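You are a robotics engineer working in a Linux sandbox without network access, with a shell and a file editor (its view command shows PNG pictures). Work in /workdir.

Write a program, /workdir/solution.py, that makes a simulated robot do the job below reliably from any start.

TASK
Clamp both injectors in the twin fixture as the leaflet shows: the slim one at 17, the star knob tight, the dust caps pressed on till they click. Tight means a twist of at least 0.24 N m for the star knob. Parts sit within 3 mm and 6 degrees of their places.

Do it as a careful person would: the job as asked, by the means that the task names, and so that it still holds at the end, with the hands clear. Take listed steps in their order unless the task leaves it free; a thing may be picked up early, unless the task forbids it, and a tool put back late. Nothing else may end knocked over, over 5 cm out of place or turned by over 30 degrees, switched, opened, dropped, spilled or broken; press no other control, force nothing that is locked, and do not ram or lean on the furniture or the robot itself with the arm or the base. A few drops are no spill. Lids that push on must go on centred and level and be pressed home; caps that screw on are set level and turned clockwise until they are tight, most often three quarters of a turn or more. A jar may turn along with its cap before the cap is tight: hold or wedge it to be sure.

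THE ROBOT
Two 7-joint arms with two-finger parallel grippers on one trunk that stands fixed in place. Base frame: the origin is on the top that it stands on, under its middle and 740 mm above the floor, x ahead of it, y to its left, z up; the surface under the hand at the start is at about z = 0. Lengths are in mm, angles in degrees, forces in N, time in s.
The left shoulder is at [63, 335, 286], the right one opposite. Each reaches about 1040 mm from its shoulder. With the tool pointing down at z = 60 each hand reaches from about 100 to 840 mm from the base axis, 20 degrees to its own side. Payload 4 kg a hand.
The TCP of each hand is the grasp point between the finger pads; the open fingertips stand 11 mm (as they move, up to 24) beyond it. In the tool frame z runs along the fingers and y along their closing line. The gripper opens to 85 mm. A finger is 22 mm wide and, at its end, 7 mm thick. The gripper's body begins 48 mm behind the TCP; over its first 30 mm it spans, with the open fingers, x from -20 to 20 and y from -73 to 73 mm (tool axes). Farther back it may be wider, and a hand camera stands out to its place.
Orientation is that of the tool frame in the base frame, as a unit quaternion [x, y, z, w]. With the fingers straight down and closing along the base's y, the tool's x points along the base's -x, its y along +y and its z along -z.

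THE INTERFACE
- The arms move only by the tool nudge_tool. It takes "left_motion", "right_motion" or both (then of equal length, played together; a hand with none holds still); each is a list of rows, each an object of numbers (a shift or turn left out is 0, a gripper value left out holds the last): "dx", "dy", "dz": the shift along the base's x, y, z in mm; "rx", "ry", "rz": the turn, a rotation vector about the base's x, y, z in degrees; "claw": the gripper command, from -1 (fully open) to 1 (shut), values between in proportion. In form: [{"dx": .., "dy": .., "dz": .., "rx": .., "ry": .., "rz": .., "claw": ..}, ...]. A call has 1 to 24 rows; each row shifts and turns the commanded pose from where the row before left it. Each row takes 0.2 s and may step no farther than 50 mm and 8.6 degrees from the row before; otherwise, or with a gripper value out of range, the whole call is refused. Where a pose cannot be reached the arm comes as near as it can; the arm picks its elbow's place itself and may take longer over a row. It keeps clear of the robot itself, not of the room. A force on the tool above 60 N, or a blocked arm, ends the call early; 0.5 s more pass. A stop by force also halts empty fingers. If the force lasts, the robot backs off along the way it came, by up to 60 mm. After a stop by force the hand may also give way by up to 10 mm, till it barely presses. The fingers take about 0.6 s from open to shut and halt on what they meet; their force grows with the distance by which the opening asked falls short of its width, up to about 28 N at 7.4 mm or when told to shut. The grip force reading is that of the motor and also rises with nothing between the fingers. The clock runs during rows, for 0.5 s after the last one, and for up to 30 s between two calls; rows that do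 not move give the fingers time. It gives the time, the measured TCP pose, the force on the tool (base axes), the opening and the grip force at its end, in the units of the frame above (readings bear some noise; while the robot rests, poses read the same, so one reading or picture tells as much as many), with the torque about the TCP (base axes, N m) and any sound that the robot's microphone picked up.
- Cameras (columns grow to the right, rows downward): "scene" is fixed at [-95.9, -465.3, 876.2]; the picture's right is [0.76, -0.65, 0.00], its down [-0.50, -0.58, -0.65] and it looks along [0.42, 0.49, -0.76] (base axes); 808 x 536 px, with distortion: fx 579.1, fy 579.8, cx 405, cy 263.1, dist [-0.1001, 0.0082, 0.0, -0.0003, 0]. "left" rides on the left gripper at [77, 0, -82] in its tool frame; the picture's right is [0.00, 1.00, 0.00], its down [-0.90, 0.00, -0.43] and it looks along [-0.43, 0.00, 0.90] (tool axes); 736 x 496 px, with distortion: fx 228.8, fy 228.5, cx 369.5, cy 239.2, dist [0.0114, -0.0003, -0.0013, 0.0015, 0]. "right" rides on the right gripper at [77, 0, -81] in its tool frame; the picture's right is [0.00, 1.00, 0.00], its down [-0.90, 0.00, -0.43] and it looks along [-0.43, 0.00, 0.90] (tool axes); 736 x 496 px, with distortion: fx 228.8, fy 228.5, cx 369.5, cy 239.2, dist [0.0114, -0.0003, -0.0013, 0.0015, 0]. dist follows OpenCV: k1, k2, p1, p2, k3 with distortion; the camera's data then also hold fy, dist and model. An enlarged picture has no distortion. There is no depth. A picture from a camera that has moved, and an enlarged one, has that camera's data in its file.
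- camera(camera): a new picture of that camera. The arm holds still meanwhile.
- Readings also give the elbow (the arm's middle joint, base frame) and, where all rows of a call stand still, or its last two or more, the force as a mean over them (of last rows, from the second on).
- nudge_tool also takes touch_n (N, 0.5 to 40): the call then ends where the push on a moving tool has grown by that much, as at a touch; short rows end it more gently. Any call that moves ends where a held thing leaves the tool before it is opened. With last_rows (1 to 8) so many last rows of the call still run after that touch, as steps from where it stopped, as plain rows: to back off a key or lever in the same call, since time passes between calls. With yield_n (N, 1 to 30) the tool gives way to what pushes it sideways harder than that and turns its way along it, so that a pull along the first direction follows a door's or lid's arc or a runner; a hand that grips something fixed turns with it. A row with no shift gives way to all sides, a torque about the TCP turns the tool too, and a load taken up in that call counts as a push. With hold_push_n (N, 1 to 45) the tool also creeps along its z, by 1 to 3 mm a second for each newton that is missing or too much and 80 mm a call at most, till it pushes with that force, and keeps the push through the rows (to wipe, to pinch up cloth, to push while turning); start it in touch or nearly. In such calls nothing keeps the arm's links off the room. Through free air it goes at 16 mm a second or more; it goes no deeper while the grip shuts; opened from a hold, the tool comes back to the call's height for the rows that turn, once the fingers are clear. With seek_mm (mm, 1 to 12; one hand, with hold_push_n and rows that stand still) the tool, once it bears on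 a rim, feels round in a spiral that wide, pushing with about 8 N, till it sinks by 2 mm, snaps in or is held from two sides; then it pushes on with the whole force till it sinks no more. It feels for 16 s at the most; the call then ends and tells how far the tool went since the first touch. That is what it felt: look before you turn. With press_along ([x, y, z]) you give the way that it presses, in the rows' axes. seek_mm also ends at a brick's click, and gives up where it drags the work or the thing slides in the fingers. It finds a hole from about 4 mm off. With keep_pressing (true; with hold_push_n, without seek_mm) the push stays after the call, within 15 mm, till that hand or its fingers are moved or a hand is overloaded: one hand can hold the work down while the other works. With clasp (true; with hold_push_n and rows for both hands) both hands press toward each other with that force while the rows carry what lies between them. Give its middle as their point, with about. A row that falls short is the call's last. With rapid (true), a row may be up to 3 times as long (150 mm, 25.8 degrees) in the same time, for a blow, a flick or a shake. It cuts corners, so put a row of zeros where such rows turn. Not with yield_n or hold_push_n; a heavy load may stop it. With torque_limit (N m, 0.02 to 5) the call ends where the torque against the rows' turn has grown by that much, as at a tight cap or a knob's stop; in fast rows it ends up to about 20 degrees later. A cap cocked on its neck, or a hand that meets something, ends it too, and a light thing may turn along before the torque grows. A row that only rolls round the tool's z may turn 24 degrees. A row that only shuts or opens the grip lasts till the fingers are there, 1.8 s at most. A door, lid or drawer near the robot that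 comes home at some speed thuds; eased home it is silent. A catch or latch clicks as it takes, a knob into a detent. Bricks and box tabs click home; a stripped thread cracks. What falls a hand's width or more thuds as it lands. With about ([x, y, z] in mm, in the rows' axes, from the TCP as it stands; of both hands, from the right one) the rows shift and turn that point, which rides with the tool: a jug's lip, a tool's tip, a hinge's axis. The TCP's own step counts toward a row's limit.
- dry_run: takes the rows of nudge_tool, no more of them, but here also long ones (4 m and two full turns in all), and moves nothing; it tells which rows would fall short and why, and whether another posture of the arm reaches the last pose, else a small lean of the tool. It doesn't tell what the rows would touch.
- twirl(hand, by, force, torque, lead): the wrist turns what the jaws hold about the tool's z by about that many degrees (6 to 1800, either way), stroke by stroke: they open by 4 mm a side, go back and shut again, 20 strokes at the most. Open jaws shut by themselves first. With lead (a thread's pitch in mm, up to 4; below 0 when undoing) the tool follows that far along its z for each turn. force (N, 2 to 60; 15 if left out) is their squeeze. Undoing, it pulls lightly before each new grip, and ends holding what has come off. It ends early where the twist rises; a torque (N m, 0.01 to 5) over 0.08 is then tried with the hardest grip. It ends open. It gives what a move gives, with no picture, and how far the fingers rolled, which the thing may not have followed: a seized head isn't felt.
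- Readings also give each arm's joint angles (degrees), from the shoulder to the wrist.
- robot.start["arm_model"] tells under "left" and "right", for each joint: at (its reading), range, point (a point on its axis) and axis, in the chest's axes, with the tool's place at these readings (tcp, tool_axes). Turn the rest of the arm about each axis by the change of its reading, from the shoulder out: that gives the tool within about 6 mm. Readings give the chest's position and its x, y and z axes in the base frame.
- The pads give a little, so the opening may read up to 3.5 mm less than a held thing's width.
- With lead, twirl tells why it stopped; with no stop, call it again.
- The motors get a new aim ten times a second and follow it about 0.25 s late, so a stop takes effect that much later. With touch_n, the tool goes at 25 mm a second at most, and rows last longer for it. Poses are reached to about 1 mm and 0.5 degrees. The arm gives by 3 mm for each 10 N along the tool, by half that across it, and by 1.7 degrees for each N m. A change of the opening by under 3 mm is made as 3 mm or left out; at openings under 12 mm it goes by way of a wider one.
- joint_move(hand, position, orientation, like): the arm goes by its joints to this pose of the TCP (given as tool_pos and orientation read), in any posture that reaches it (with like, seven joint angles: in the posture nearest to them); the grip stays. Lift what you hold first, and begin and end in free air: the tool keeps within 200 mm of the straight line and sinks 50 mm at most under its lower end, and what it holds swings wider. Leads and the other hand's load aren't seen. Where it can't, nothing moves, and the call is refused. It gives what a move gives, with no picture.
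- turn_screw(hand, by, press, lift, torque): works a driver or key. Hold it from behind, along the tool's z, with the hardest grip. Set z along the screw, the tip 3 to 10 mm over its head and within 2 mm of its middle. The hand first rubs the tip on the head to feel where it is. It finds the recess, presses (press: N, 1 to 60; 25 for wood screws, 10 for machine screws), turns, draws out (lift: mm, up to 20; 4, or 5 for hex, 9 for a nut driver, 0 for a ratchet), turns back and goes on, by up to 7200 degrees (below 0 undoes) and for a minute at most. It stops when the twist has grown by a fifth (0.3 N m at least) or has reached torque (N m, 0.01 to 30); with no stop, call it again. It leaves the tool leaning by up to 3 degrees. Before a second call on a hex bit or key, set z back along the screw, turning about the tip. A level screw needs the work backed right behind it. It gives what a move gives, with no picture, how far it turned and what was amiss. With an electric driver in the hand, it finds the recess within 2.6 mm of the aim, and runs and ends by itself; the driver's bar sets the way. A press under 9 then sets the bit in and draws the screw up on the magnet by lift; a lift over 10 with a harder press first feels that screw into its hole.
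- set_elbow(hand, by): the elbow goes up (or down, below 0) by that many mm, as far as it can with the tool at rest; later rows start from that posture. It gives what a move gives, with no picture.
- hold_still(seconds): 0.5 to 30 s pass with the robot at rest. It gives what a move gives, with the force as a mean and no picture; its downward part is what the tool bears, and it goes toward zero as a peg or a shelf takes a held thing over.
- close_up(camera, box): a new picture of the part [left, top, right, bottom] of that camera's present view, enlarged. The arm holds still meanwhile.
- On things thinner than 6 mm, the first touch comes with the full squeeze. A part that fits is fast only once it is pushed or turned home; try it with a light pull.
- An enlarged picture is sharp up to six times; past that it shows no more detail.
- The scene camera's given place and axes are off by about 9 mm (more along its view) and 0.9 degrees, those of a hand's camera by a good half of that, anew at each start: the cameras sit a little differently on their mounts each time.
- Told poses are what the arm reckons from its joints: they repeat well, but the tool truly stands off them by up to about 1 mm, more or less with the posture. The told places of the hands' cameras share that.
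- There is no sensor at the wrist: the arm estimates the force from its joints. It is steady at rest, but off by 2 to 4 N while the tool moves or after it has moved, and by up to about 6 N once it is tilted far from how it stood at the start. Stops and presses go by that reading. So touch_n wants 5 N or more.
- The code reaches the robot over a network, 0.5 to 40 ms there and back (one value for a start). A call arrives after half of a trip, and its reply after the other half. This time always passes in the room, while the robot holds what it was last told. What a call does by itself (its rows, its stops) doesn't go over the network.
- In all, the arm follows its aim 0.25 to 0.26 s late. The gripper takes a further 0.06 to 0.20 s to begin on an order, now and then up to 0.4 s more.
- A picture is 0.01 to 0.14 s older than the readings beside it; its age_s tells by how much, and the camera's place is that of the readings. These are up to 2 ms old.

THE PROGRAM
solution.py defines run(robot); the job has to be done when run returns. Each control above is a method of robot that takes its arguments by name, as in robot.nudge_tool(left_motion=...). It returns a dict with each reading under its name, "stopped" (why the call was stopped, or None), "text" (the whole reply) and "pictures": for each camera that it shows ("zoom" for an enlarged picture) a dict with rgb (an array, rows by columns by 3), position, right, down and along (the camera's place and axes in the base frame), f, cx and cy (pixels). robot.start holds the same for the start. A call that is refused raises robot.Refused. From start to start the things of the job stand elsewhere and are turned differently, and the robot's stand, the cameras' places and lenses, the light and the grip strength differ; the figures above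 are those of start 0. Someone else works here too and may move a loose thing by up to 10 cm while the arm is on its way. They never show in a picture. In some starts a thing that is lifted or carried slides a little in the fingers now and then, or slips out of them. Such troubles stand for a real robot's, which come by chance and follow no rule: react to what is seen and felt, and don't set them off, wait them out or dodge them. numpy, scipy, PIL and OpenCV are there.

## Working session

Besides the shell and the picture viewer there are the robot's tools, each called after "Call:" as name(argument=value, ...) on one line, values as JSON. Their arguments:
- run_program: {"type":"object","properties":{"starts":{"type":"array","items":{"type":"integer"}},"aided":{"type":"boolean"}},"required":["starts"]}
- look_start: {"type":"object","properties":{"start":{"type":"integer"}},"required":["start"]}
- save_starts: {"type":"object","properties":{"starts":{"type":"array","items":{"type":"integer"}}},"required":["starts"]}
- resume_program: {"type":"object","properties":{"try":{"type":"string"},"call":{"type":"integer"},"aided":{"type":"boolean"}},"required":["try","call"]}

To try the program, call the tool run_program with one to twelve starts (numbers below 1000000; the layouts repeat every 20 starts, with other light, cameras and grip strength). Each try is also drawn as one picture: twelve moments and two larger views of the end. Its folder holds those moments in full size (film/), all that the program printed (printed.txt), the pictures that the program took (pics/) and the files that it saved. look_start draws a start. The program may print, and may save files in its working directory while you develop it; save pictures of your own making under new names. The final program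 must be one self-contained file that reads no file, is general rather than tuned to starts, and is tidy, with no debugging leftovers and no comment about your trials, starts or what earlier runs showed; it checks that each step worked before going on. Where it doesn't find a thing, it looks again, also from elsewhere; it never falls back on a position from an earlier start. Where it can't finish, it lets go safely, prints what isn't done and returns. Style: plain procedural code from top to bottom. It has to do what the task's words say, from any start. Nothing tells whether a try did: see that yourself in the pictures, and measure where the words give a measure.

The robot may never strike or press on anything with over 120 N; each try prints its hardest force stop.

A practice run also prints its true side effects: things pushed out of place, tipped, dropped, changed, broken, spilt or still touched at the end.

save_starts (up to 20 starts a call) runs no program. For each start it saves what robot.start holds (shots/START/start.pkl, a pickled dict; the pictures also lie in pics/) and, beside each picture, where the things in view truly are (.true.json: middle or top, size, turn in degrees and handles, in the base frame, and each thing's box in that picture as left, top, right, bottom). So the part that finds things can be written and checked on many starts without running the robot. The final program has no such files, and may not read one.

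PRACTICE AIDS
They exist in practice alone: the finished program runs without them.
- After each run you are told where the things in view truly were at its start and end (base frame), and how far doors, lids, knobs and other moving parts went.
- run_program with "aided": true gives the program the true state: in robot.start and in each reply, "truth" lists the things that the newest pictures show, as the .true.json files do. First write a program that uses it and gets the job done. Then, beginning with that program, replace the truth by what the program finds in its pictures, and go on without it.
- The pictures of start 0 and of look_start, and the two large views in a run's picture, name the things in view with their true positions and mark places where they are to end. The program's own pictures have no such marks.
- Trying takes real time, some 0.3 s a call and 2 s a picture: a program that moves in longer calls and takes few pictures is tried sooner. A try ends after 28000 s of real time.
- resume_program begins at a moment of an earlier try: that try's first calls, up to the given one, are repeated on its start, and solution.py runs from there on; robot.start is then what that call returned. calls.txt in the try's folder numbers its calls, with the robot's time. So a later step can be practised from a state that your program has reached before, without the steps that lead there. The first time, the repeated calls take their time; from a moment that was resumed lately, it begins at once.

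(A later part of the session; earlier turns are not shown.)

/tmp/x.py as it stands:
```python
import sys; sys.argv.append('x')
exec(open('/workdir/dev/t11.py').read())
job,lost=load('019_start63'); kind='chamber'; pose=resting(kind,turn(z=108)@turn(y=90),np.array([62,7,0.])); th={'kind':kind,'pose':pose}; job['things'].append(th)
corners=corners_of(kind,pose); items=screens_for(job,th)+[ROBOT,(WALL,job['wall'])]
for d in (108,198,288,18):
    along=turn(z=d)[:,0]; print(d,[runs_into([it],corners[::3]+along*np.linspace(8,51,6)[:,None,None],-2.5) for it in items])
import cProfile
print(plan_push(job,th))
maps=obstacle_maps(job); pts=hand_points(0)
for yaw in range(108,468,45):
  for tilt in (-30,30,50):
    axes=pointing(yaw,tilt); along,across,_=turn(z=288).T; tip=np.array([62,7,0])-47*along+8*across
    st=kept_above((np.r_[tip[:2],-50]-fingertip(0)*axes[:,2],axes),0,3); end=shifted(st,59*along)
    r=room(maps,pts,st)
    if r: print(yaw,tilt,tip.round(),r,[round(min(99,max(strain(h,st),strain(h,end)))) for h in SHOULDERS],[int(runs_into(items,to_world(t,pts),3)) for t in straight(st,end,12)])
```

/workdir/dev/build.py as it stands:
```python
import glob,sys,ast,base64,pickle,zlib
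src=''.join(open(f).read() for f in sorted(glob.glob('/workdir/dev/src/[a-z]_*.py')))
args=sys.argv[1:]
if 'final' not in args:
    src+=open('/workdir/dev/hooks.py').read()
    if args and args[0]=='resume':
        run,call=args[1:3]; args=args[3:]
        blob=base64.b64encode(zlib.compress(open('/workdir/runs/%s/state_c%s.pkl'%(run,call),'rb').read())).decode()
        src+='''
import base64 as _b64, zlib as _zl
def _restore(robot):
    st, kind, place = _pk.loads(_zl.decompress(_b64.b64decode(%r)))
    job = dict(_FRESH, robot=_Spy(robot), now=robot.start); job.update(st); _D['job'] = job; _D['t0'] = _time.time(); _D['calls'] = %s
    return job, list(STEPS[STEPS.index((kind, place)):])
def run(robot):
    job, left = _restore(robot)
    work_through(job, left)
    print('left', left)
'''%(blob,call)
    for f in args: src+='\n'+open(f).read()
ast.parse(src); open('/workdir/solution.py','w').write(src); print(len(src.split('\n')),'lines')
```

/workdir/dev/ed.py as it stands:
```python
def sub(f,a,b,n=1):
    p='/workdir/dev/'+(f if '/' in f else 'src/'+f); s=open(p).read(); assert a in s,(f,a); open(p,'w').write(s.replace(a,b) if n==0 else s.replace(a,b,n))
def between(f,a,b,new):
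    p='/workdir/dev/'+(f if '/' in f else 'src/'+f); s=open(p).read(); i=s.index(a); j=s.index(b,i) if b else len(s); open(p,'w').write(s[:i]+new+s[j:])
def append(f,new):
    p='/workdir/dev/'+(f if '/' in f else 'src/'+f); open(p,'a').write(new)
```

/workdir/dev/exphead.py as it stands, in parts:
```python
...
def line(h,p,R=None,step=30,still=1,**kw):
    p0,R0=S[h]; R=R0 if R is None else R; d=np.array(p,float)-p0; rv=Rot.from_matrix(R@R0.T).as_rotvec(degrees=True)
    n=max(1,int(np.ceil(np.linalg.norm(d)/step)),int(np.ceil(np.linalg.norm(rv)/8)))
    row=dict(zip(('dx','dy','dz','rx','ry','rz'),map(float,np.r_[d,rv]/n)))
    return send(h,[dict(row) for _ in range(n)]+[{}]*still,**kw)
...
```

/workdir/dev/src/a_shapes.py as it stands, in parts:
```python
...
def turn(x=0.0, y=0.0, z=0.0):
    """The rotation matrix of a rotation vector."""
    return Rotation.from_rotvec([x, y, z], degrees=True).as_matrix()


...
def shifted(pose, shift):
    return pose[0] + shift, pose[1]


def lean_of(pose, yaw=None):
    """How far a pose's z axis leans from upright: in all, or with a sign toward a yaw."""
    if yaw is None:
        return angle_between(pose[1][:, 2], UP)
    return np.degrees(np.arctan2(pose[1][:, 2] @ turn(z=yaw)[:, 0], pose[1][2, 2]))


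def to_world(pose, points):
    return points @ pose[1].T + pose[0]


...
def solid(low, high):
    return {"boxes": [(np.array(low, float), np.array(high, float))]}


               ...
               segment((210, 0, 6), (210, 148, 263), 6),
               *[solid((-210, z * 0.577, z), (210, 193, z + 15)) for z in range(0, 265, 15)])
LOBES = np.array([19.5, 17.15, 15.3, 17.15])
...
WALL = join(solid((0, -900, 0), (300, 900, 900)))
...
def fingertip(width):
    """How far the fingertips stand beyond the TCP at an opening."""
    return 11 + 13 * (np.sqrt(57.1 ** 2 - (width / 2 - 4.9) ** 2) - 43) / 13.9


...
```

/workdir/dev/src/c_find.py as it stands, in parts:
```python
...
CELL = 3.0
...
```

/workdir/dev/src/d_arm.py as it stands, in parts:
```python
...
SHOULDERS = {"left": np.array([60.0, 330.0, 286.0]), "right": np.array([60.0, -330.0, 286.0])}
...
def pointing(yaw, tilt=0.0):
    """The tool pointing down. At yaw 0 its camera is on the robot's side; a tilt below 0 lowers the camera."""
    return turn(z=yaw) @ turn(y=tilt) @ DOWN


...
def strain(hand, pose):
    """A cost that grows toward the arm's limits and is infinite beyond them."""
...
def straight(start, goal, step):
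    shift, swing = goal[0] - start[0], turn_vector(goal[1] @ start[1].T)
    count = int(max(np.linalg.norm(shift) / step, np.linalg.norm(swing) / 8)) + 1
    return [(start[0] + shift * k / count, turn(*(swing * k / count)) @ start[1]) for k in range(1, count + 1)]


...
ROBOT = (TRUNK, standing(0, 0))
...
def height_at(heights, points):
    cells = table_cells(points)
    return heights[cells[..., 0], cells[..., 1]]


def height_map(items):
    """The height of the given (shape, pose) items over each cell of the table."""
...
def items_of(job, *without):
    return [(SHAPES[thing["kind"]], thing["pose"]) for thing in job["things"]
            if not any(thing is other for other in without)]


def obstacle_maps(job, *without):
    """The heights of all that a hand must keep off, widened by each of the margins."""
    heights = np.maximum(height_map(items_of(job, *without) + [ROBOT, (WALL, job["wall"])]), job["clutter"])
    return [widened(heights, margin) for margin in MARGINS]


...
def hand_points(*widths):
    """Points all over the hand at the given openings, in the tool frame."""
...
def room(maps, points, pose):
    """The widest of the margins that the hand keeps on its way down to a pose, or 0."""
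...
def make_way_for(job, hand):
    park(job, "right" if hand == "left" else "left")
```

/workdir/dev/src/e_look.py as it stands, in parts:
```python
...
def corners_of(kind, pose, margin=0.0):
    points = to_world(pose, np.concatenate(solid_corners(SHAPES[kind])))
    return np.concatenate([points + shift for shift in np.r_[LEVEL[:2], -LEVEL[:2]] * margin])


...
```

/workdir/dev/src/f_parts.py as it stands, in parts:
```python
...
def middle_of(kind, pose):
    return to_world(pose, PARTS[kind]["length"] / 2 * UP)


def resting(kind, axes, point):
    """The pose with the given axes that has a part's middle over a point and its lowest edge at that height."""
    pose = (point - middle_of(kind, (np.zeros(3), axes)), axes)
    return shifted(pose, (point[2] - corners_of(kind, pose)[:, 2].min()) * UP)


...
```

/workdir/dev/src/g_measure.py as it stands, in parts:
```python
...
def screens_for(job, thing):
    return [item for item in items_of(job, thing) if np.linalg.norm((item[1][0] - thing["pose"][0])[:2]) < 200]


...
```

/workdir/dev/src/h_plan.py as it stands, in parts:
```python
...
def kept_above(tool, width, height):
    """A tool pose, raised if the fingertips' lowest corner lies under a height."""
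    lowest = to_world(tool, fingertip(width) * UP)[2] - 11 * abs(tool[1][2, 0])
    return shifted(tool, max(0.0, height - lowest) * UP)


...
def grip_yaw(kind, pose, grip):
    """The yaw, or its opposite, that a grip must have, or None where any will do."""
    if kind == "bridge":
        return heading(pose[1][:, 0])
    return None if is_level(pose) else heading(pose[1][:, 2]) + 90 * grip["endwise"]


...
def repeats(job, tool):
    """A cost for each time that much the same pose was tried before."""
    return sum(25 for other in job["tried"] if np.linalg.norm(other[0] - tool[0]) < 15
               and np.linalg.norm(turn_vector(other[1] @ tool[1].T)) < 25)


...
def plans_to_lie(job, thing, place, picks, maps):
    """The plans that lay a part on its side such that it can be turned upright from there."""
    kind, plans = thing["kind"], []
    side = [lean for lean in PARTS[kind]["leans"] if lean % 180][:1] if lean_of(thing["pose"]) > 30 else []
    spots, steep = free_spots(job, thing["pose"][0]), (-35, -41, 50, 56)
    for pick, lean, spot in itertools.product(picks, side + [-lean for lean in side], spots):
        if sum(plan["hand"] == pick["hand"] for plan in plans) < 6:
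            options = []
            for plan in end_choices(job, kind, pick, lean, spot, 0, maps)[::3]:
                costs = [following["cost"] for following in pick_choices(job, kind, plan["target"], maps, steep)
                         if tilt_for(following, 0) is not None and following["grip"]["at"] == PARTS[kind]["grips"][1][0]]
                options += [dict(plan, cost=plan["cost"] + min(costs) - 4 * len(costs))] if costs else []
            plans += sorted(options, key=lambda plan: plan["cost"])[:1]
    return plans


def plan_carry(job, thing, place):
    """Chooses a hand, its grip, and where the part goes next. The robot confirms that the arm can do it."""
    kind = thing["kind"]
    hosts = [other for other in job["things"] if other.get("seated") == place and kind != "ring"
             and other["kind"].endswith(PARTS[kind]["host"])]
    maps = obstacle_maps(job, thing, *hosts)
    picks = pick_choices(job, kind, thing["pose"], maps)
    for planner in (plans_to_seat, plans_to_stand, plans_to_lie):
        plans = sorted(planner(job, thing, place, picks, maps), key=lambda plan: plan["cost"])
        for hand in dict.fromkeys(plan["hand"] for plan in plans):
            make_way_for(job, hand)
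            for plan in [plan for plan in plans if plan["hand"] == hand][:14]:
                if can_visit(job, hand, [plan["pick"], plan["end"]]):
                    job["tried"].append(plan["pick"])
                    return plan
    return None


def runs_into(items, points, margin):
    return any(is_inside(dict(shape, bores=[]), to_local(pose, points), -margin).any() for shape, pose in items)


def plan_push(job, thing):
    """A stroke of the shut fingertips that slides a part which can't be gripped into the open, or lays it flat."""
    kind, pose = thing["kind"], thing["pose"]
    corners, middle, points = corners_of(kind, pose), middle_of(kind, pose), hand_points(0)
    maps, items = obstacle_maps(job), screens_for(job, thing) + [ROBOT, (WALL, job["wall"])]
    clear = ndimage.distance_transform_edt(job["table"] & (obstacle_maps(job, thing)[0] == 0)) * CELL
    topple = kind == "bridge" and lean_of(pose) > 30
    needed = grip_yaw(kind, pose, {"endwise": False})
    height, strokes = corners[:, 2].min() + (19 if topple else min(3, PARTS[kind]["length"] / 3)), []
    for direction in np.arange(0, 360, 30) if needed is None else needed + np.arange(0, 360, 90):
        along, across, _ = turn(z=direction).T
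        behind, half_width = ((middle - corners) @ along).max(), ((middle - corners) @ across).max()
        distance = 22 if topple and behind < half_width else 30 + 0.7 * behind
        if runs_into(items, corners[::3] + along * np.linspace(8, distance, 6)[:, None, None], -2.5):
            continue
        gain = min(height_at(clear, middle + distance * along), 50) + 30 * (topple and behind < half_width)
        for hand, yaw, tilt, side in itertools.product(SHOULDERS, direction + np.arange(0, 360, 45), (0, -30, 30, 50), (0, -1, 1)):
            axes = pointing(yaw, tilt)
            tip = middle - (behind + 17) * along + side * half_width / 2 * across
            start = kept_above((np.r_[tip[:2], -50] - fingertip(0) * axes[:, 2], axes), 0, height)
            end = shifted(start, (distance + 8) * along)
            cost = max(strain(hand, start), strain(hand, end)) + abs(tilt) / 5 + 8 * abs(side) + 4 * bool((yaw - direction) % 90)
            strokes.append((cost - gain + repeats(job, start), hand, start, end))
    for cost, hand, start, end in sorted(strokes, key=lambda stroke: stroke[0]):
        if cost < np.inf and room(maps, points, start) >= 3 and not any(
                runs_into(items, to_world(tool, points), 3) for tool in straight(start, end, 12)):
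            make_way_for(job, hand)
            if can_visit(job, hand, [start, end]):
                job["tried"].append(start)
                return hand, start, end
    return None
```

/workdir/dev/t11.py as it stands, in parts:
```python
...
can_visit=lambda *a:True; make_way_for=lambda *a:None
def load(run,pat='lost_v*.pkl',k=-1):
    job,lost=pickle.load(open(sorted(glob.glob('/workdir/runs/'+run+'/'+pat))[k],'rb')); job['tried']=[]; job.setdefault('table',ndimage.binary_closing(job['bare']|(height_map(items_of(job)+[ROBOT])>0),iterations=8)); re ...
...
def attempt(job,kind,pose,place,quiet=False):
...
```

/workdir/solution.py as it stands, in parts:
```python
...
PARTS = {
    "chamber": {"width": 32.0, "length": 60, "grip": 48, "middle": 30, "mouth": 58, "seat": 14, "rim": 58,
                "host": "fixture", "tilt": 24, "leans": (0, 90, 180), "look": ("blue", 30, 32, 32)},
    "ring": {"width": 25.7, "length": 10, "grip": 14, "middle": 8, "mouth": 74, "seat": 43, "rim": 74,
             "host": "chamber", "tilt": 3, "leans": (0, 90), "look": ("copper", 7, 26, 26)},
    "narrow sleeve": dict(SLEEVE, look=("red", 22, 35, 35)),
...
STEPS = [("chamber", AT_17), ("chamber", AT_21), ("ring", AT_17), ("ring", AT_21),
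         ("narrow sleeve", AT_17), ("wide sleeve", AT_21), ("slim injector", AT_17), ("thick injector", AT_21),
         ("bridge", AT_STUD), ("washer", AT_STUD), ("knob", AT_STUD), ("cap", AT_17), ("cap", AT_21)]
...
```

```bash
cd /workdir && cat >> /tmp/x.py <<'EOF'
for yaw,tilt in ((18,30),(18,50),(198,-30),(198,30),(198,50),(243,50),(153,50),(108,0)):
    axes=pointing(yaw,tilt); st=kept_above((np.r_[tip[:2],-50]-fingertip(0)*axes[:,2],axes),0,3)
    P=to_world(st,pts); h=height_at(maps[0],P); bad=P[:,2]-np.minimum(4,(P[:,2]-P[:,2].min())/4)<=h
    print(yaw,tilt,st[0],bad.sum(),P[bad].mean(0),np.unique(h[bad]),pts[bad].mean(0))
EOF
python3 /tmp/x.py | tail -8
```

```text
18 30 [66.49 57.88 29.28] 7 [65.2  25.76 42.84] [ 32. 135.] [ 16.44 -30.14  -6.17]
18 50 [72.56 59.85 26.85] 19 [92.91 63.01 27.16] [32.] [-12.83  -3.28 -15.77]
198 -30 [66.49 57.88 29.28] 7 [65.2  25.76 42.84] [ 32. 135.] [-16.44  30.14  -6.17]
198 30 [43.68 50.47 29.28] 476 [  6.63  11.85 106.02] [ 32. 100. 135. 900.] [ -2.47  25.28 -90.05]
198 50 [37.61 48.49 26.85] 486 [-7.41 11.31 72.59] [ 32. 100. 135. 900.] [  0.13  21.45 -71.01]
243 50 [46.74 37.8  26.85] 657 [21.99  2.77 70.05] [ 32. 100. 135. 900.] [  5.81  -6.15 -60.29]
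153 50 [38.71 62.51 26.85] 89 [-21.97  60.65  55.24] [ 70. 100. 135.] [-12.46  29.21 -59.02]
108 0 [55.08 54.17 26.99] 152 [ 28.92  17.76 138.68] [100. 135. 900.] [  26.54   36.13 -111.69]
```

```bash
cd /workdir && python3 - <<'EOF'
exec(open('dev/ed.py').read())
between('h_plan.py','        for hand, yaw, tilt, side in','    for cost, hand, start, end in','''        for hand, swing, tilt, side, gap in itertools.product(SHOULDERS, range(0, 360, 30), (0, -30, 30, 50), (0, -1, 1), (17, 32)):
            axes = pointing(direction + swing, tilt)
            tip = middle - (behind + gap) * along + side * half_width / 2 * across
            start = kept_above((np.r_[tip[:2], -50] - fingertip(0) * axes[:, 2], axes), 0, height)
            end = shifted(start, (distance + gap - 9) * along)
            awkward = abs(tilt) / 5 + 8 * abs(side) + gap / 5 + 4 * bool(swing % 90) + repeats(job, start)
            strokes.append((max(strain(hand, start), strain(hand, end)) + awkward - gain, hand, start, end))
''')
EOF
python3 dev/t11.py | grep -A2 -e 60 -e 63
cat > /tmp/y.py <<'EOF'
import sys; a=sys.argv[1:]; sys.argv.append('x')
exec(open('/workdir/dev/t11.py').read())
import collections
rng=np.random.default_rng(int(a[0])); R=collections.defaultdict(collections.Counter)
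for run in a[1:]:
    job,lost=load(run,k=0)
    for i in range(45):
        kind=rng.choice(['slim injector','thick injector','chamber','cap','knob','wide sleeve','ring','bridge','washer']); lean=rng.choice(PARTS[kind]['leans'])
        j=dict(job,things=[t for t in job['things'] if t['kind']!=kind])
        # roll until it meets something
        items=items_of(j)+[ROBOT,(WALL,j['wall'])]; H=height_map(items_of(j))
        while True:
            p=np.r_[j['fixture']['left'][0][:2]+rng.normal(0,120,2),0]; yaw=rng.uniform(0,360)
            pose=resting(kind,turn(z=yaw)@(turn(x=lean) if kind=='bridge' else turn(y=lean)),p)
            P=np.concatenate([corners_of(kind,pose)[::3]]+[c*s+middle_of(kind,pose)*(1-s) for s in (.3,.6) for c in [corners_of(kind,pose)[::7]]])
            if not runs_into(items,P,0) and (height_at(H,P)==0).all() and height_at(j['table'],p): break
        d=turn(z=yaw+90)[:,0]; n=0
        while lean%180 and kind!='bridge' and n<40 and not runs_into(items,P+d*3*(n+1),0) and height_at(j['table'],p+d*3*(n+8)): n+=1
        pose=shifted(pose,d*3*n); t0=time.time()
        r=attempt(j,kind,pose,dict(STEPS)[kind],True); R[kind,int(lean)][r]+=1
        if r in (0,-1) or time.time()-t0>25: print(run,kind,lean,middle_of(kind,pose).round(),round(yaw),r,'%.0fs'%(time.time()-t0),flush=True)
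for k in sorted(R): print(k,dict(R[k]))
EOF
(python3 /tmp/y.py 1 019_start60 019_start62 > /tmp/o1 2>&1 &  python3 /tmp/y.py 2 019_start64 019_start65 > /tmp/o2 2>&1; wait); cat /tmp/o1 /tmp/o2
```

```text
019_start60 thick injector
   None 0.2s
   push ('right', array([116., 231.,  27.]), array([139., 323.,  27.]), array([579.,  60.,  27., 286.,  50.,   0.])) 0.3s
019_start64 slim injector
   ('left', 43, {'at': 56, 'width': 17, 'endwise': False, 'yaw': -21, 'tilt': 15, 'spare': 16, 'lift': 0}, 'end', array([378.,  16.,  29., 234.,  15.,   0.]), (array([470., 566.,   9.]), 88)) 2.4s
--
019_start63 chamber
   None 0.3s
   push None 0.4s
019_start60 knob 90 [504. 132.  15.] 298 0 1s
019_start62 ring 90 [475.  23.  13.] 348 0 1s
019_start62 cap 92 [224.  42.  10.] 337 0 1s
019_start62 cap 92 [471. 114.  10.] 301 0 1s
(np.str_('bridge'), 0) {1: 4}
(np.str_('bridge'), 90) {-2: 4}
(np.str_('cap'), 0) {1: 6}
(np.str_('cap'), 92) {0: 2, 2: 1}
(np.str_('cap'), 180) {3: 6}
(np.str_('chamber'), 0) {1: 1}
(np.str_('chamber'), 90) {3: 7}
(np.str_('chamber'), 180) {3: 3}
(np.str_('knob'), 0) {1: 6}
(np.str_('knob'), 70) {2: 1, 3: 1}
(np.str_('knob'), 90) {0: 1}
(np.str_('knob'), 180) {-2: 1}
(np.str_('ring'), 0) {1: 2}
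(np.str_('ring'), 90) {-2: 2, 2: 2, 3: 2, 0: 1}
(np.str_('slim injector'), 88) {2: 6, 1: 2}
(np.str_('thick injector'), 88) {1: 6, 2: 2, -2: 1}
(np.str_('washer'), 0) {1: 13}
(np.str_('wide sleeve'), 77) {2: 2, -2: 1}
(np.str_('wide sleeve'), 90) {2: 1, 3: 1}
(np.str_('wide sleeve'), 180) {3: 1, 2: 1}
019_start64 ring 90 [484.  11.  13.] 14 0 1s
019_start64 ring 90 [503. 143.  13.] 257 0 1s
019_start64 ring 90 [497. 241.  13.] 258 0 0s
(np.str_('bridge'), 0) {1: 4, -2: 3, 2: 1}
(np.str_('bridge'), 90) {-2: 7}
(np.str_('cap'), 0) {1: 3}
(np.str_('cap'), 92) {3: 3, 2: 2}
(np.str_('cap'), 180) {3: 3}
(np.str_('chamber'), 0) {1: 3}
(np.str_('chamber'), 90) {2: 2, 3: 1}
(np.str_('chamber'), 180) {3: 4}
(np.str_('knob'), 0) {1: 1}
(np.str_('knob'), 70) {-2: 1, 2: 1}
(np.str_('knob'), 90) {3: 2, -2: 1}
(np.str_('knob'), 180) {-2: 4}
(np.str_('ring'), 0) {2: 1, 1: 3}
(np.str_('ring'), 90) {0: 3, 2: 1, 3: 1}
(np.str_('slim injector'), 88) {1: 2, 2: 6}
(np.str_('thick injector'), 88) {2: 2, 1: 7, -2: 1}
(np.str_('washer'), 0) {1: 6}
(np.str_('wide sleeve'), 0) {1: 2}
(np.str_('wide sleeve'), 77) {2: 6, -2: 1}
(np.str_('wide sleeve'), 90) {2: 2}
```

```bash
cd /workdir && python3 - <<'EOF'
exec(open('dev/ed.py').read())
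between('h_plan.py','def plan_push','def plan_carry' if False else None,'''def push_lines(job, thing, items):
    """The free ways for a part to slide, the one into the widest space first, as (its rear, direction, distance)."""
    kind, pose = thing["kind"], thing["pose"]
    corners, middle, lines = corners_of(kind, pose), middle_of(kind, pose), []
    clear = ndimage.distance_transform_edt(job["table"] & (obstacle_maps(job, thing)[0] == 0)) * CELL
    on_edge = kind == "bridge" and lean_of(pose) > 30
    for direction in (grip_yaw(kind, pose, {"endwise": False}) or 0) + np.arange(0, 360, 15):
        along = turn(z=direction)[:, 0]
        behind = (middle - corners) @ along
        rear = corners[behind > behind.max() - 2].mean(0)
        topple = on_edge and abs(along @ pose[1][:, 0]) < 0.1
        rear[2] = corners[:, 2].min() + (19 if topple else min(3, PARTS[kind]["length"] / 3))
        distance = 20 if topple else 30 + 0.7 * behind.max()
        if not runs_into(items, corners[::3] + along * np.linspace(8, distance, 6)[:, None, None], -2.5):
            off_centre = abs(np.cross(along, middle - rear)[2])
            lines.append((min(height_at(clear, middle + distance * along), 50) + 40 * topple - off_centre / 2, rear, direction, distance))
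    return [line[1:] for line in sorted(lines, key=lambda line: -line[0])]


def plan_push(job, thing):
    """A stroke of the shut fingertips that slides a part which can't be gripped into the open, or lays it flat."""
    maps, points = obstacle_maps(job), hand_points(0)
    items = screens_for(job, thing) + [ROBOT, (WALL, job["wall"])]
    for rear, direction, distance in push_lines(job, thing, items):
        strokes = []
        for hand, swing, tilt, side, gap in itertools.product(SHOULDERS, range(0, 360, 30), (0, -30, 30, 50), (0, -7, 7), (18, 32)):
            axes, tip = pointing(direction + swing, tilt), rear + turn(z=direction) @ (-gap, side, -20)
            start = kept_above((tip - fingertip(0) * axes[:, 2], axes), 0, rear[2])
            end = shifted(start, (distance + gap - 9) * turn(z=direction)[:, 0])
            cost = max(strain(hand, start), strain(hand, end)) + (abs(tilt) + gap) / 5 + abs(side) + 4 * bool(swing % 90)
            if cost < np.inf and room(maps, points, start) >= 3:
                strokes.append((cost + repeats(job, start), hand, start, end))
        for _, hand, start, end in sorted(strokes, key=lambda stroke: stroke[0]):
            if not any(runs_into(items, to_world(tool, points), 2) for tool in straight(start, end, 12)):
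                make_way_for(job, hand)
                if can_visit(job, hand, [start, end]):
                    job["tried"].append(start)
                    return hand, start, end
    return None


''')
sub('h_plan.py','''    side = [lean for lean in PARTS[kind]["leans"] if lean % 180][:1] if lean_of(thing["pose"]) > 30 else []
''','''    sides = [sign * lean for lean in PARTS[kind]["leans"] for sign in (1, -1) if lean % 180 and lean_of(thing["pose"]) > 30]
''')
sub('h_plan.py','itertools.product(picks, side + [-lean for lean in side], spots)','itertools.product(picks, sides, spots)')
sub('a_shapes.py','*[solid((-210, z * 0.577, z), (210, 193, z + 15)) for z in range(0, 265, 15)])','*[solid((-210, low * 0.577, low), (210, 193, high))\n                 for low, high in itertools.pairwise([*range(0, 60, 6), *range(60, 271, 15)])])')
EOF
python3 --version; grep -n "^def " dev/src/h_plan.py | tail -5; python3 dev/t11.py | grep -A2 -e start60 -e start63
(python3 /tmp/y.py 1 019_start60 019_start62 > /tmp/o1 2>&1 &  python3 /tmp/y.py 2 019_start64 019_start65 > /tmp/o2 2>&1; wait); cat /tmp/o1 /tmp/o2 | grep -e ^019 -e knob -e Err
```

```text
Python 3.13.15
131:def plans_to_lie(job, thing, place, picks, maps):
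147:def plan_carry(job, thing, place):
165:def runs_into(items, points, margin):
169:def push_lines(job, thing, items):
188:def plan_push(job, thing):
019_start60 thick injector
   None 0.2s
   push ('right', array([113., 226.,  29.]), array([136., 319.,  29.]), array([478.,  70.,  29.,  66., -30.,   0.])) 0.2s
--
019_start63 chamber
   None 0.3s
   push ('right', array([ 83., -65.,  27.]), array([79., 11., 27.]), array([282.,  34.,  27., 299.,  50.,  -0.])) 0.8s
(np.str_('knob'), 0) {1: 6}
(np.str_('knob'), 70) {2: 1, 3: 1}
(np.str_('knob'), 90) {-2: 1}
(np.str_('knob'), 180) {3: 1}
(np.str_('knob'), 0) {1: 1}
(np.str_('knob'), 70) {-2: 1, 2: 1}
(np.str_('knob'), 90) {3: 2, -2: 1}
(np.str_('knob'), 180) {3: 3, -2: 1}
```

```bash
cd /workdir && grep -h STEP runs/018_start4*/log.txt | grep 'cap -52'; python3 dev/build.py dev/drop.py
```

```text
 813.0 c366 STEP cap -52.0 real 819
 739.9 c324 STEP cap -52.0 real 756
1969 lines
```

Call:
run_program(starts=[60,63,64,65], aided=true)

```text
start 60: the program ran to its end; ended at 1226 s after 605 calls; force stops 0; side effects: none; picture: runs/020_start60/film.png
truly, at the start (base frame, mm): spray chamber middle [438.0, -52.0, 30.0], turned -85.0 degrees; nozzle seat ring middle [200.0, 387.0, 5.0], turned 33.0 degrees; narrow clamping sleeve middle [171.0, -96.0, 16.0], turned 132.0 degrees; slim injector middle [301.0, 367.0, 64.0], turned -80.0 degrees; spray chamber middle [446.0, 49.0, 30.0], turned -136.0 degrees; nozzle seat ring middle [416.0, 148.0, 5.0], turned 167.0 degrees; wide clamping sleeve middle [235.0, -213.0, 16.0], turned -107.0 degrees; thick injector middle [313.0, 300.0, 64.0], turned -80.0 degrees; clamp bridge middle [462.0, -222.0, 18.0], turned -79.0 degrees; clamp washer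 middle [361.0, -135.0, 14.0], turned -87.0 degrees; inlet dust cap middle [293.0, -279.0, 8.0], turned -136.0 degrees; inlet dust cap middle [319.0, -210.0, 8.0], turned -126.0 degrees; star knob middle [378.0, -209.0, 15.0], turned 141.0 degrees; clamp rest middle [462.0, -222.0, 7.0], turned -79.0 degrees; injector fixture leaflet middle [624.0, 45.0, 133.0], turned -89.0 degrees; washer perch middle [361.0, -135.0, 6.0], turned -87.0 degrees
truly, at the end (base frame, mm): spray chamber middle [335.0, 97.0, 44.0], turned -63.0 degrees; nozzle seat ring middle [335.0, -7.0, 48.0], turned 130.0 degrees; narrow clamping sleeve middle [335.0, 97.0, 70.0], turned -108.0 degrees; slim injector middle [335.0, 97.0, 95.0], turned -70.0 degrees; spray chamber middle [335.0, -7.0, 44.0], turned 33.0 degrees; nozzle seat ring middle [335.0, 98.0, 48.0], turned 96.0 degrees; wide clamping sleeve middle [335.0, -7.0, 70.0], turned 170.0 degrees; thick injector middle [335.0, -7.0, 95.0], turned 92.0 degrees; clamp bridge middle [335.0, 46.0, 128.0], turned 90.0 degrees; clamp washer middle [335.0, 45.0, 135.0], turned -90.0 degrees; inlet dust cap middle [335.0, -7.0, 149.0], turned -166.0 degrees; inlet dust cap middle [335.0, 98.0, 149.0], turned -86.0 degrees; star knob middle [335.0, 45.0, 152.0], turned 97.0 degrees; washer perch middle [361.0, -135.0, 6.0], turned -87.0 degrees; injector fixture leaflet middle [624.0, 45.0, 133.0], turned -89.0 degrees; clamp rest middle [462.0, -222.0, 7.0], turned -79.0 degrees
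Not done: []

start 63: the program ran to its end; ended at 953 s after 484 calls; force stops 0; side effects: none; picture: runs/020_start63/film.png
truly, at the start (base frame, mm): spray chamber middle [314.0, 163.0, 30.0], turned 78.0 degrees; nozzle seat ring middle [418.0, 315.0, 5.0], turned -123.0 degrees; narrow clamping sleeve middle [105.0, 68.0, 16.0], turned 164.0 degrees; slim injector middle [310.0, 329.0, 64.0], turned -120.0 degrees; spray chamber middle [205.0, 27.0, 30.0], turned -73.0 degrees; nozzle seat ring middle [376.0, 419.0, 5.0], turned 52.0 degrees; wide clamping sleeve middle [420.0, -132.0, 16.0], turned -19.0 degrees; thick injector middle [276.0, 270.0, 64.0], turned -120.0 degrees; clamp bridge middle [463.0, -258.0, 18.0], turned -96.0 degrees; clamp washer middle [386.0, -203.0, 14.0], turned -69.0 degrees; inlet dust cap middle [174.0, -431.0, 8.0], turned 51.0 degrees; inlet dust cap middle [203.0, -263.0, 8.0], turned -116.0 degrees; star knob middle [336.0, -324.0, 15.0], turned -172.0 degrees; washer perch middle [386.0, -203.0, 6.0], turned -69.0 degrees; injector fixture leaflet middle [600.0, 79.0, 133.0], turned -82.0 degrees; injector rack middle [292.0, 298.0, 26.0], turned -120.0 degrees
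truly, at the end (base frame, mm): spray chamber middle [335.0, -57.0, 44.0], turned 135.0 degrees; nozzle seat ring middle [336.0, 47.0, 48.0], turned -77.0 degrees; narrow clamping sleeve middle [336.0, 47.0, 70.0], turned -77.0 degrees; slim injector middle [336.0, 47.0, 95.0], turned -90.0 degrees; spray chamber middle [335.0, 47.0, 44.0], turned 20.0 degrees; nozzle seat ring middle [335.0, -57.0, 48.0], turned -30.0 degrees; wide clamping sleeve middle [335.0, -57.0, 70.0], turned 150.0 degrees; thick injector middle [335.0, -57.0, 95.0], turned -90.0 degrees; clamp bridge middle [336.0, -5.0, 128.0], turned 90.0 degrees; clamp washer middle [335.0, -5.0, 135.0], turned 139.0 degrees; inlet dust cap middle [335.0, -57.0, 149.0], turned 1.0 degrees; inlet dust cap middle [336.0, 47.0, 149.0], turned -27.0 degrees; star knob middle [335.0, -5.0, 152.0], turned -158.0 degrees; washer perch middle [385.0, -204.0, 6.0], turned -69.0 degrees; clamp rest middle [463.0, -258.0, 7.0], turned -96.0 degrees; injector fixture leaflet middle [601.0, 79.0, 133.0], turned -82.0 degrees
Not done: []

start 64: the program crashed; ended at 778 s after 466 calls; force stops 0; side effects: none; picture: runs/020_start64/film.png
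truly, at the start (base frame, mm): spray chamber middle [450.0, 82.0, 30.0], turned -132.0 degrees; nozzle seat ring middle [355.0, 552.0, 5.0], turned -27.0 degrees; narrow clamping sleeve middle [125.0, 169.0, 16.0], turned 145.0 degrees; slim injector middle [328.0, 484.0, 64.0], turned -86.0 degrees; spray chamber middle [151.0, 369.0, 30.0], turned 7.0 degrees; nozzle seat ring middle [258.0, 340.0, 5.0], turned 29.0 degrees; wide clamping sleeve middle [87.0, 2.0, 16.0], turned -147.0 degrees; thick injector middle [332.0, 416.0, 64.0], turned -86.0 degrees; clamp bridge middle [450.0, -34.0, 18.0], turned -95.0 degrees; clamp washer middle [336.0, 34.0, 14.0], turned -61.0 degrees; inlet dust cap middle [276.0, -15.0, 8.0], turned 57.0 degrees; inlet dust cap middle [433.0, -144.0, 8.0], turned 19.0 degrees; star knob middle [323.0, -97.0, 15.0], turned 76.0 degrees; clamp rest middle [450.0, -34.0, 7.0], turned -95.0 degrees; washer perch middle [336.0, 34.0, 6.0], turned -61.0 degrees; injector fixture leaflet middle [607.0, 229.0, 133.0], turned -88.0 degrees
truly, at the end (base frame, mm): spray chamber middle [335.0, 247.0, 44.0], turned -110.0 degrees; nozzle seat ring middle [335.0, 247.0, 48.0], turned -28.0 degrees; narrow clamping sleeve middle [335.0, 247.0, 70.0], turned -45.0 degrees; slim injector middle [335.0, 247.0, 95.0], turned 61.0 degrees; spray chamber middle [335.0, 143.0, 44.0], turned -45.0 degrees; nozzle seat ring middle [335.0, 143.0, 48.0], turned 153.0 degrees; wide clamping sleeve middle [335.0, 143.0, 70.0], turned 163.0 degrees; thick injector middle [335.0, 144.0, 95.0], turned -95.0 degrees; clamp bridge middle [336.0, 195.0, 128.0], turned -90.0 degrees; clamp washer middle [344.0, 178.0, 135.0], turned 22.0 degrees; inlet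 dust cap middle [276.0, -15.0, 8.0], turned 57.0 degrees; inlet dust cap middle [433.0, -144.0, 8.0], turned 19.0 degrees; star knob middle [323.0, -97.0, 15.0], turned 76.0 degrees; square-bore drive hub middle [305.0, -525.0, 13.0], turned -78.0 degrees; injector rack middle [335.0, 448.0, 26.0], turned -82.0 degrees; spacer collar middle [275.0, -405.0, 5.0], turned -90.0 degrees
 File "<frozen runpy>", line 203, in _run_module_as_main
  File "<frozen runpy>", line 88, in _run_code
  File "solution.py", line 1822, in run
    work_through(job, left)
    ~~~~~~~~~~~~^^^^^^^^^^^
  File "solution.py", line 1812, in work_through
    while steps and do_step(job, *steps[0]):
                    ~~~~~~~^^^^^^^^^^^^^^^^
  File "solution.py", line 1852, in g
    r = f(*a, **k)
  File "solution.py", line 1782, in do_step
    find_what_is_missing(job, kind)
    ~~~~~~~~~~~~~~~~~~~~^^^^^^^^^^^
  File "solution.py", line 1775, in find_what_is_missing
    look_again(job, next(lost for lost in job["lost"] if lost["kind"] == kind))
    ~~~~~~~~~~^^^^^^^^^^^^^^^^^^^^^^^^^^^^^^^^^^^^^^^^^^^^^^^^^^^^^^^^^^^^^^^^^
  File "solution.py", line 1852, in g
    r = f(*a, **k)
  File "solution.py", line 1326, in look_again
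    thing = find_in_place(job, lost) or find_fallen(job, lost)
                                        ~~~~~~~~~~~^^^^^^^^^^^
  File "solution.py", line 1311, in find_fallen
    for point in suspects(job, take_picture(job, hand), lost) if go_to_look(job, hand, stop) else ():
                                                                 ~~~~~~~~~~^^^^^^^^^^^^^^^^^
  File "solution.py", line 899, in go_to_look
    make_way_for(job, hand)
    ~~~~~~~~~~~~^^^^^^^^^^^
  File "solution.py", line 784, in make_way_for
    park(job, "right" if hand == "left" else "left")
    ~~~~^^^^^^^^^^^^^^^^^^^^^^^^^^^^^^^^^^^^^^^^^^^^
  File "solution.py", line 779, in park
    take_posture(job, hand, PARKED[hand])
    ~~~~~~~~~~~~^^^^^^^^^^^^^^^^^^^^^^^^^
  File "solution.py", line 662, in take_posture
    job["now"] = job["robot"].joint_move(hand=hand, position=pose[0].tolist(), like=like.tolist(),
                 ~~~~~~~~~~~~~~~~~~~~~~~^^^^^^^^^^^^^^^^^^^^^^^^^^^^^^^^^^^^^^^^^^^^^^^^^^^^^^^^^^
                                         orientation=Rotation.from_matrix(pose[1]).as_quat().tolist())
                                         ^^^^^^^^^^^^^^^^^^^^^^^^^^^^^^^^^^^^^^^^^^^^^^^^^^^^^^^^^^^^^
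  File "solution.py", line 1838, in f
    try: r = getattr(s._r, name)(**kw)
             ~~~~~~~~~~~~~~~~~~~^^^^^^
           ~~~~~~~~~~~~^^
Refused: it found no way there; nothing moved

start 65: the program ran to its end; ended at 615 s after 396 calls; force stops 0; side effects: none; picture: runs/020_start65/film.png
truly, at the start (base frame, mm): spray chamber middle [216.0, 207.0, 30.0], turned 95.0 degrees; nozzle seat ring middle [160.0, 58.0, 5.0], turned 21.0 degrees; narrow clamping sleeve middle [460.0, 59.0, 16.0], turned 165.0 degrees; slim injector middle [437.0, 287.0, 64.0], turned -104.0 degrees; spray chamber middle [338.0, 164.0, 30.0], turned -120.0 degrees; nozzle seat ring middle [453.0, 117.0, 5.0], turned -36.0 degrees; wide clamping sleeve middle [438.0, -71.0, 16.0], turned 14.0 degrees; thick injector middle [421.0, 221.0, 64.0], turned -104.0 degrees; clamp bridge middle [438.0, -225.0, 18.0], turned -100.0 degrees; clamp washer middle [243.0, -114.0, 14.0], turned -96.0 degrees; inlet dust cap middle [181.0, -217.0, 8.0], turned -83.0 degrees; inlet dust cap middle [178.0, -408.0, 8.0], turned 90.0 degrees; star knob middle [290.0, -294.0, 15.0], turned -87.0 degrees; injector rack middle [429.0, 252.0, 26.0], turned -104.0 degrees; injector fixture leaflet middle [618.0, -12.0, 133.0], turned -92.0 degrees; washer perch middle [243.0, -114.0, 6.0], turned -96.0 degrees
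truly, at the end (base frame, mm): spray chamber middle [335.0, 47.0, 44.0], turned -145.0 degrees; nozzle seat ring middle [335.0, -58.0, 48.0], turned 123.0 degrees; narrow clamping sleeve middle [335.0, 46.0, 70.0], turned -134.0 degrees; slim injector middle [335.0, 46.0, 95.0], turned -91.0 degrees; spray chamber middle [335.0, -57.0, 44.0], turned -91.0 degrees; nozzle seat ring middle [335.0, 46.0, 48.0], turned -62.0 degrees; wide clamping sleeve middle [335.0, -58.0, 70.0], turned 156.0 degrees; thick injector middle [335.0, -58.0, 95.0], turned -91.0 degrees; clamp bridge middle [335.0, -6.0, 128.0], turned 90.0 degrees; clamp washer middle [288.0, -52.0, 10.0], turned -51.0 degrees; inlet dust cap middle [181.0, -217.0, 8.0], turned -83.0 degrees; inlet dust cap middle [178.0, -408.0, 8.0], turned 90.0 degrees; star knob middle [290.0, -294.0, 15.0], turned -87.0 degrees; washer perch middle [243.0, -114.0, 6.0], turned -96.0 degrees; clamp rest middle [438.0, -225.0, 7.0], turned -100.0 degrees; injector fixture leaflet middle [618.0, -12.0, 133.0], turned -92.0 degrees
Not done: [('washer', 0.0), ('knob', 0.0), ('cap', 52.0), ('cap', -52.0)]
```

```bash
cd /workdir && ls dev dev/src && wc -l dev/src/* && ls runs | tail -20
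```

```text
dev:
ba.py
build.py
col.pkl
drop.py
ed.py
exphead.py
explib.py
fx.pkl
hooks.py
lg.sh
mlib.py
mont.py
sm.py
src
src_v1
sview.py
t1.py
t10.py
t11.py
t2.py
t3.py
t3b.py
t4.py
t5.py
t6.py
t7.py
t8.py
t9.py
tri.py
vf.py
vt.py

dev/src:
a_shapes.py
b_fit.py
c_find.py
d_arm.py
e_look.py
f_parts.py
g_measure.py
h_plan.py
i_work.py
z_run.py
  227 dev/src/a_shapes.py
  183 dev/src/b_fit.py
  128 dev/src/c_find.py
  248 dev/src/d_arm.py
  159 dev/src/e_look.py
  119 dev/src/f_parts.py
  282 dev/src/g_measure.py
  209 dev/src/h_plan.py
  245 dev/src/i_work.py
   23 dev/src/z_run.py
 1823 total
017_start45
017_start46
017_start47
017_start48
017_start49
017_start50
017_start51
018_start44
018_start48
018_start51
019_start60
019_start61
019_start62
019_start63
019_start64
019_start65
020_start60
020_start63
020_start64
020_start65
```

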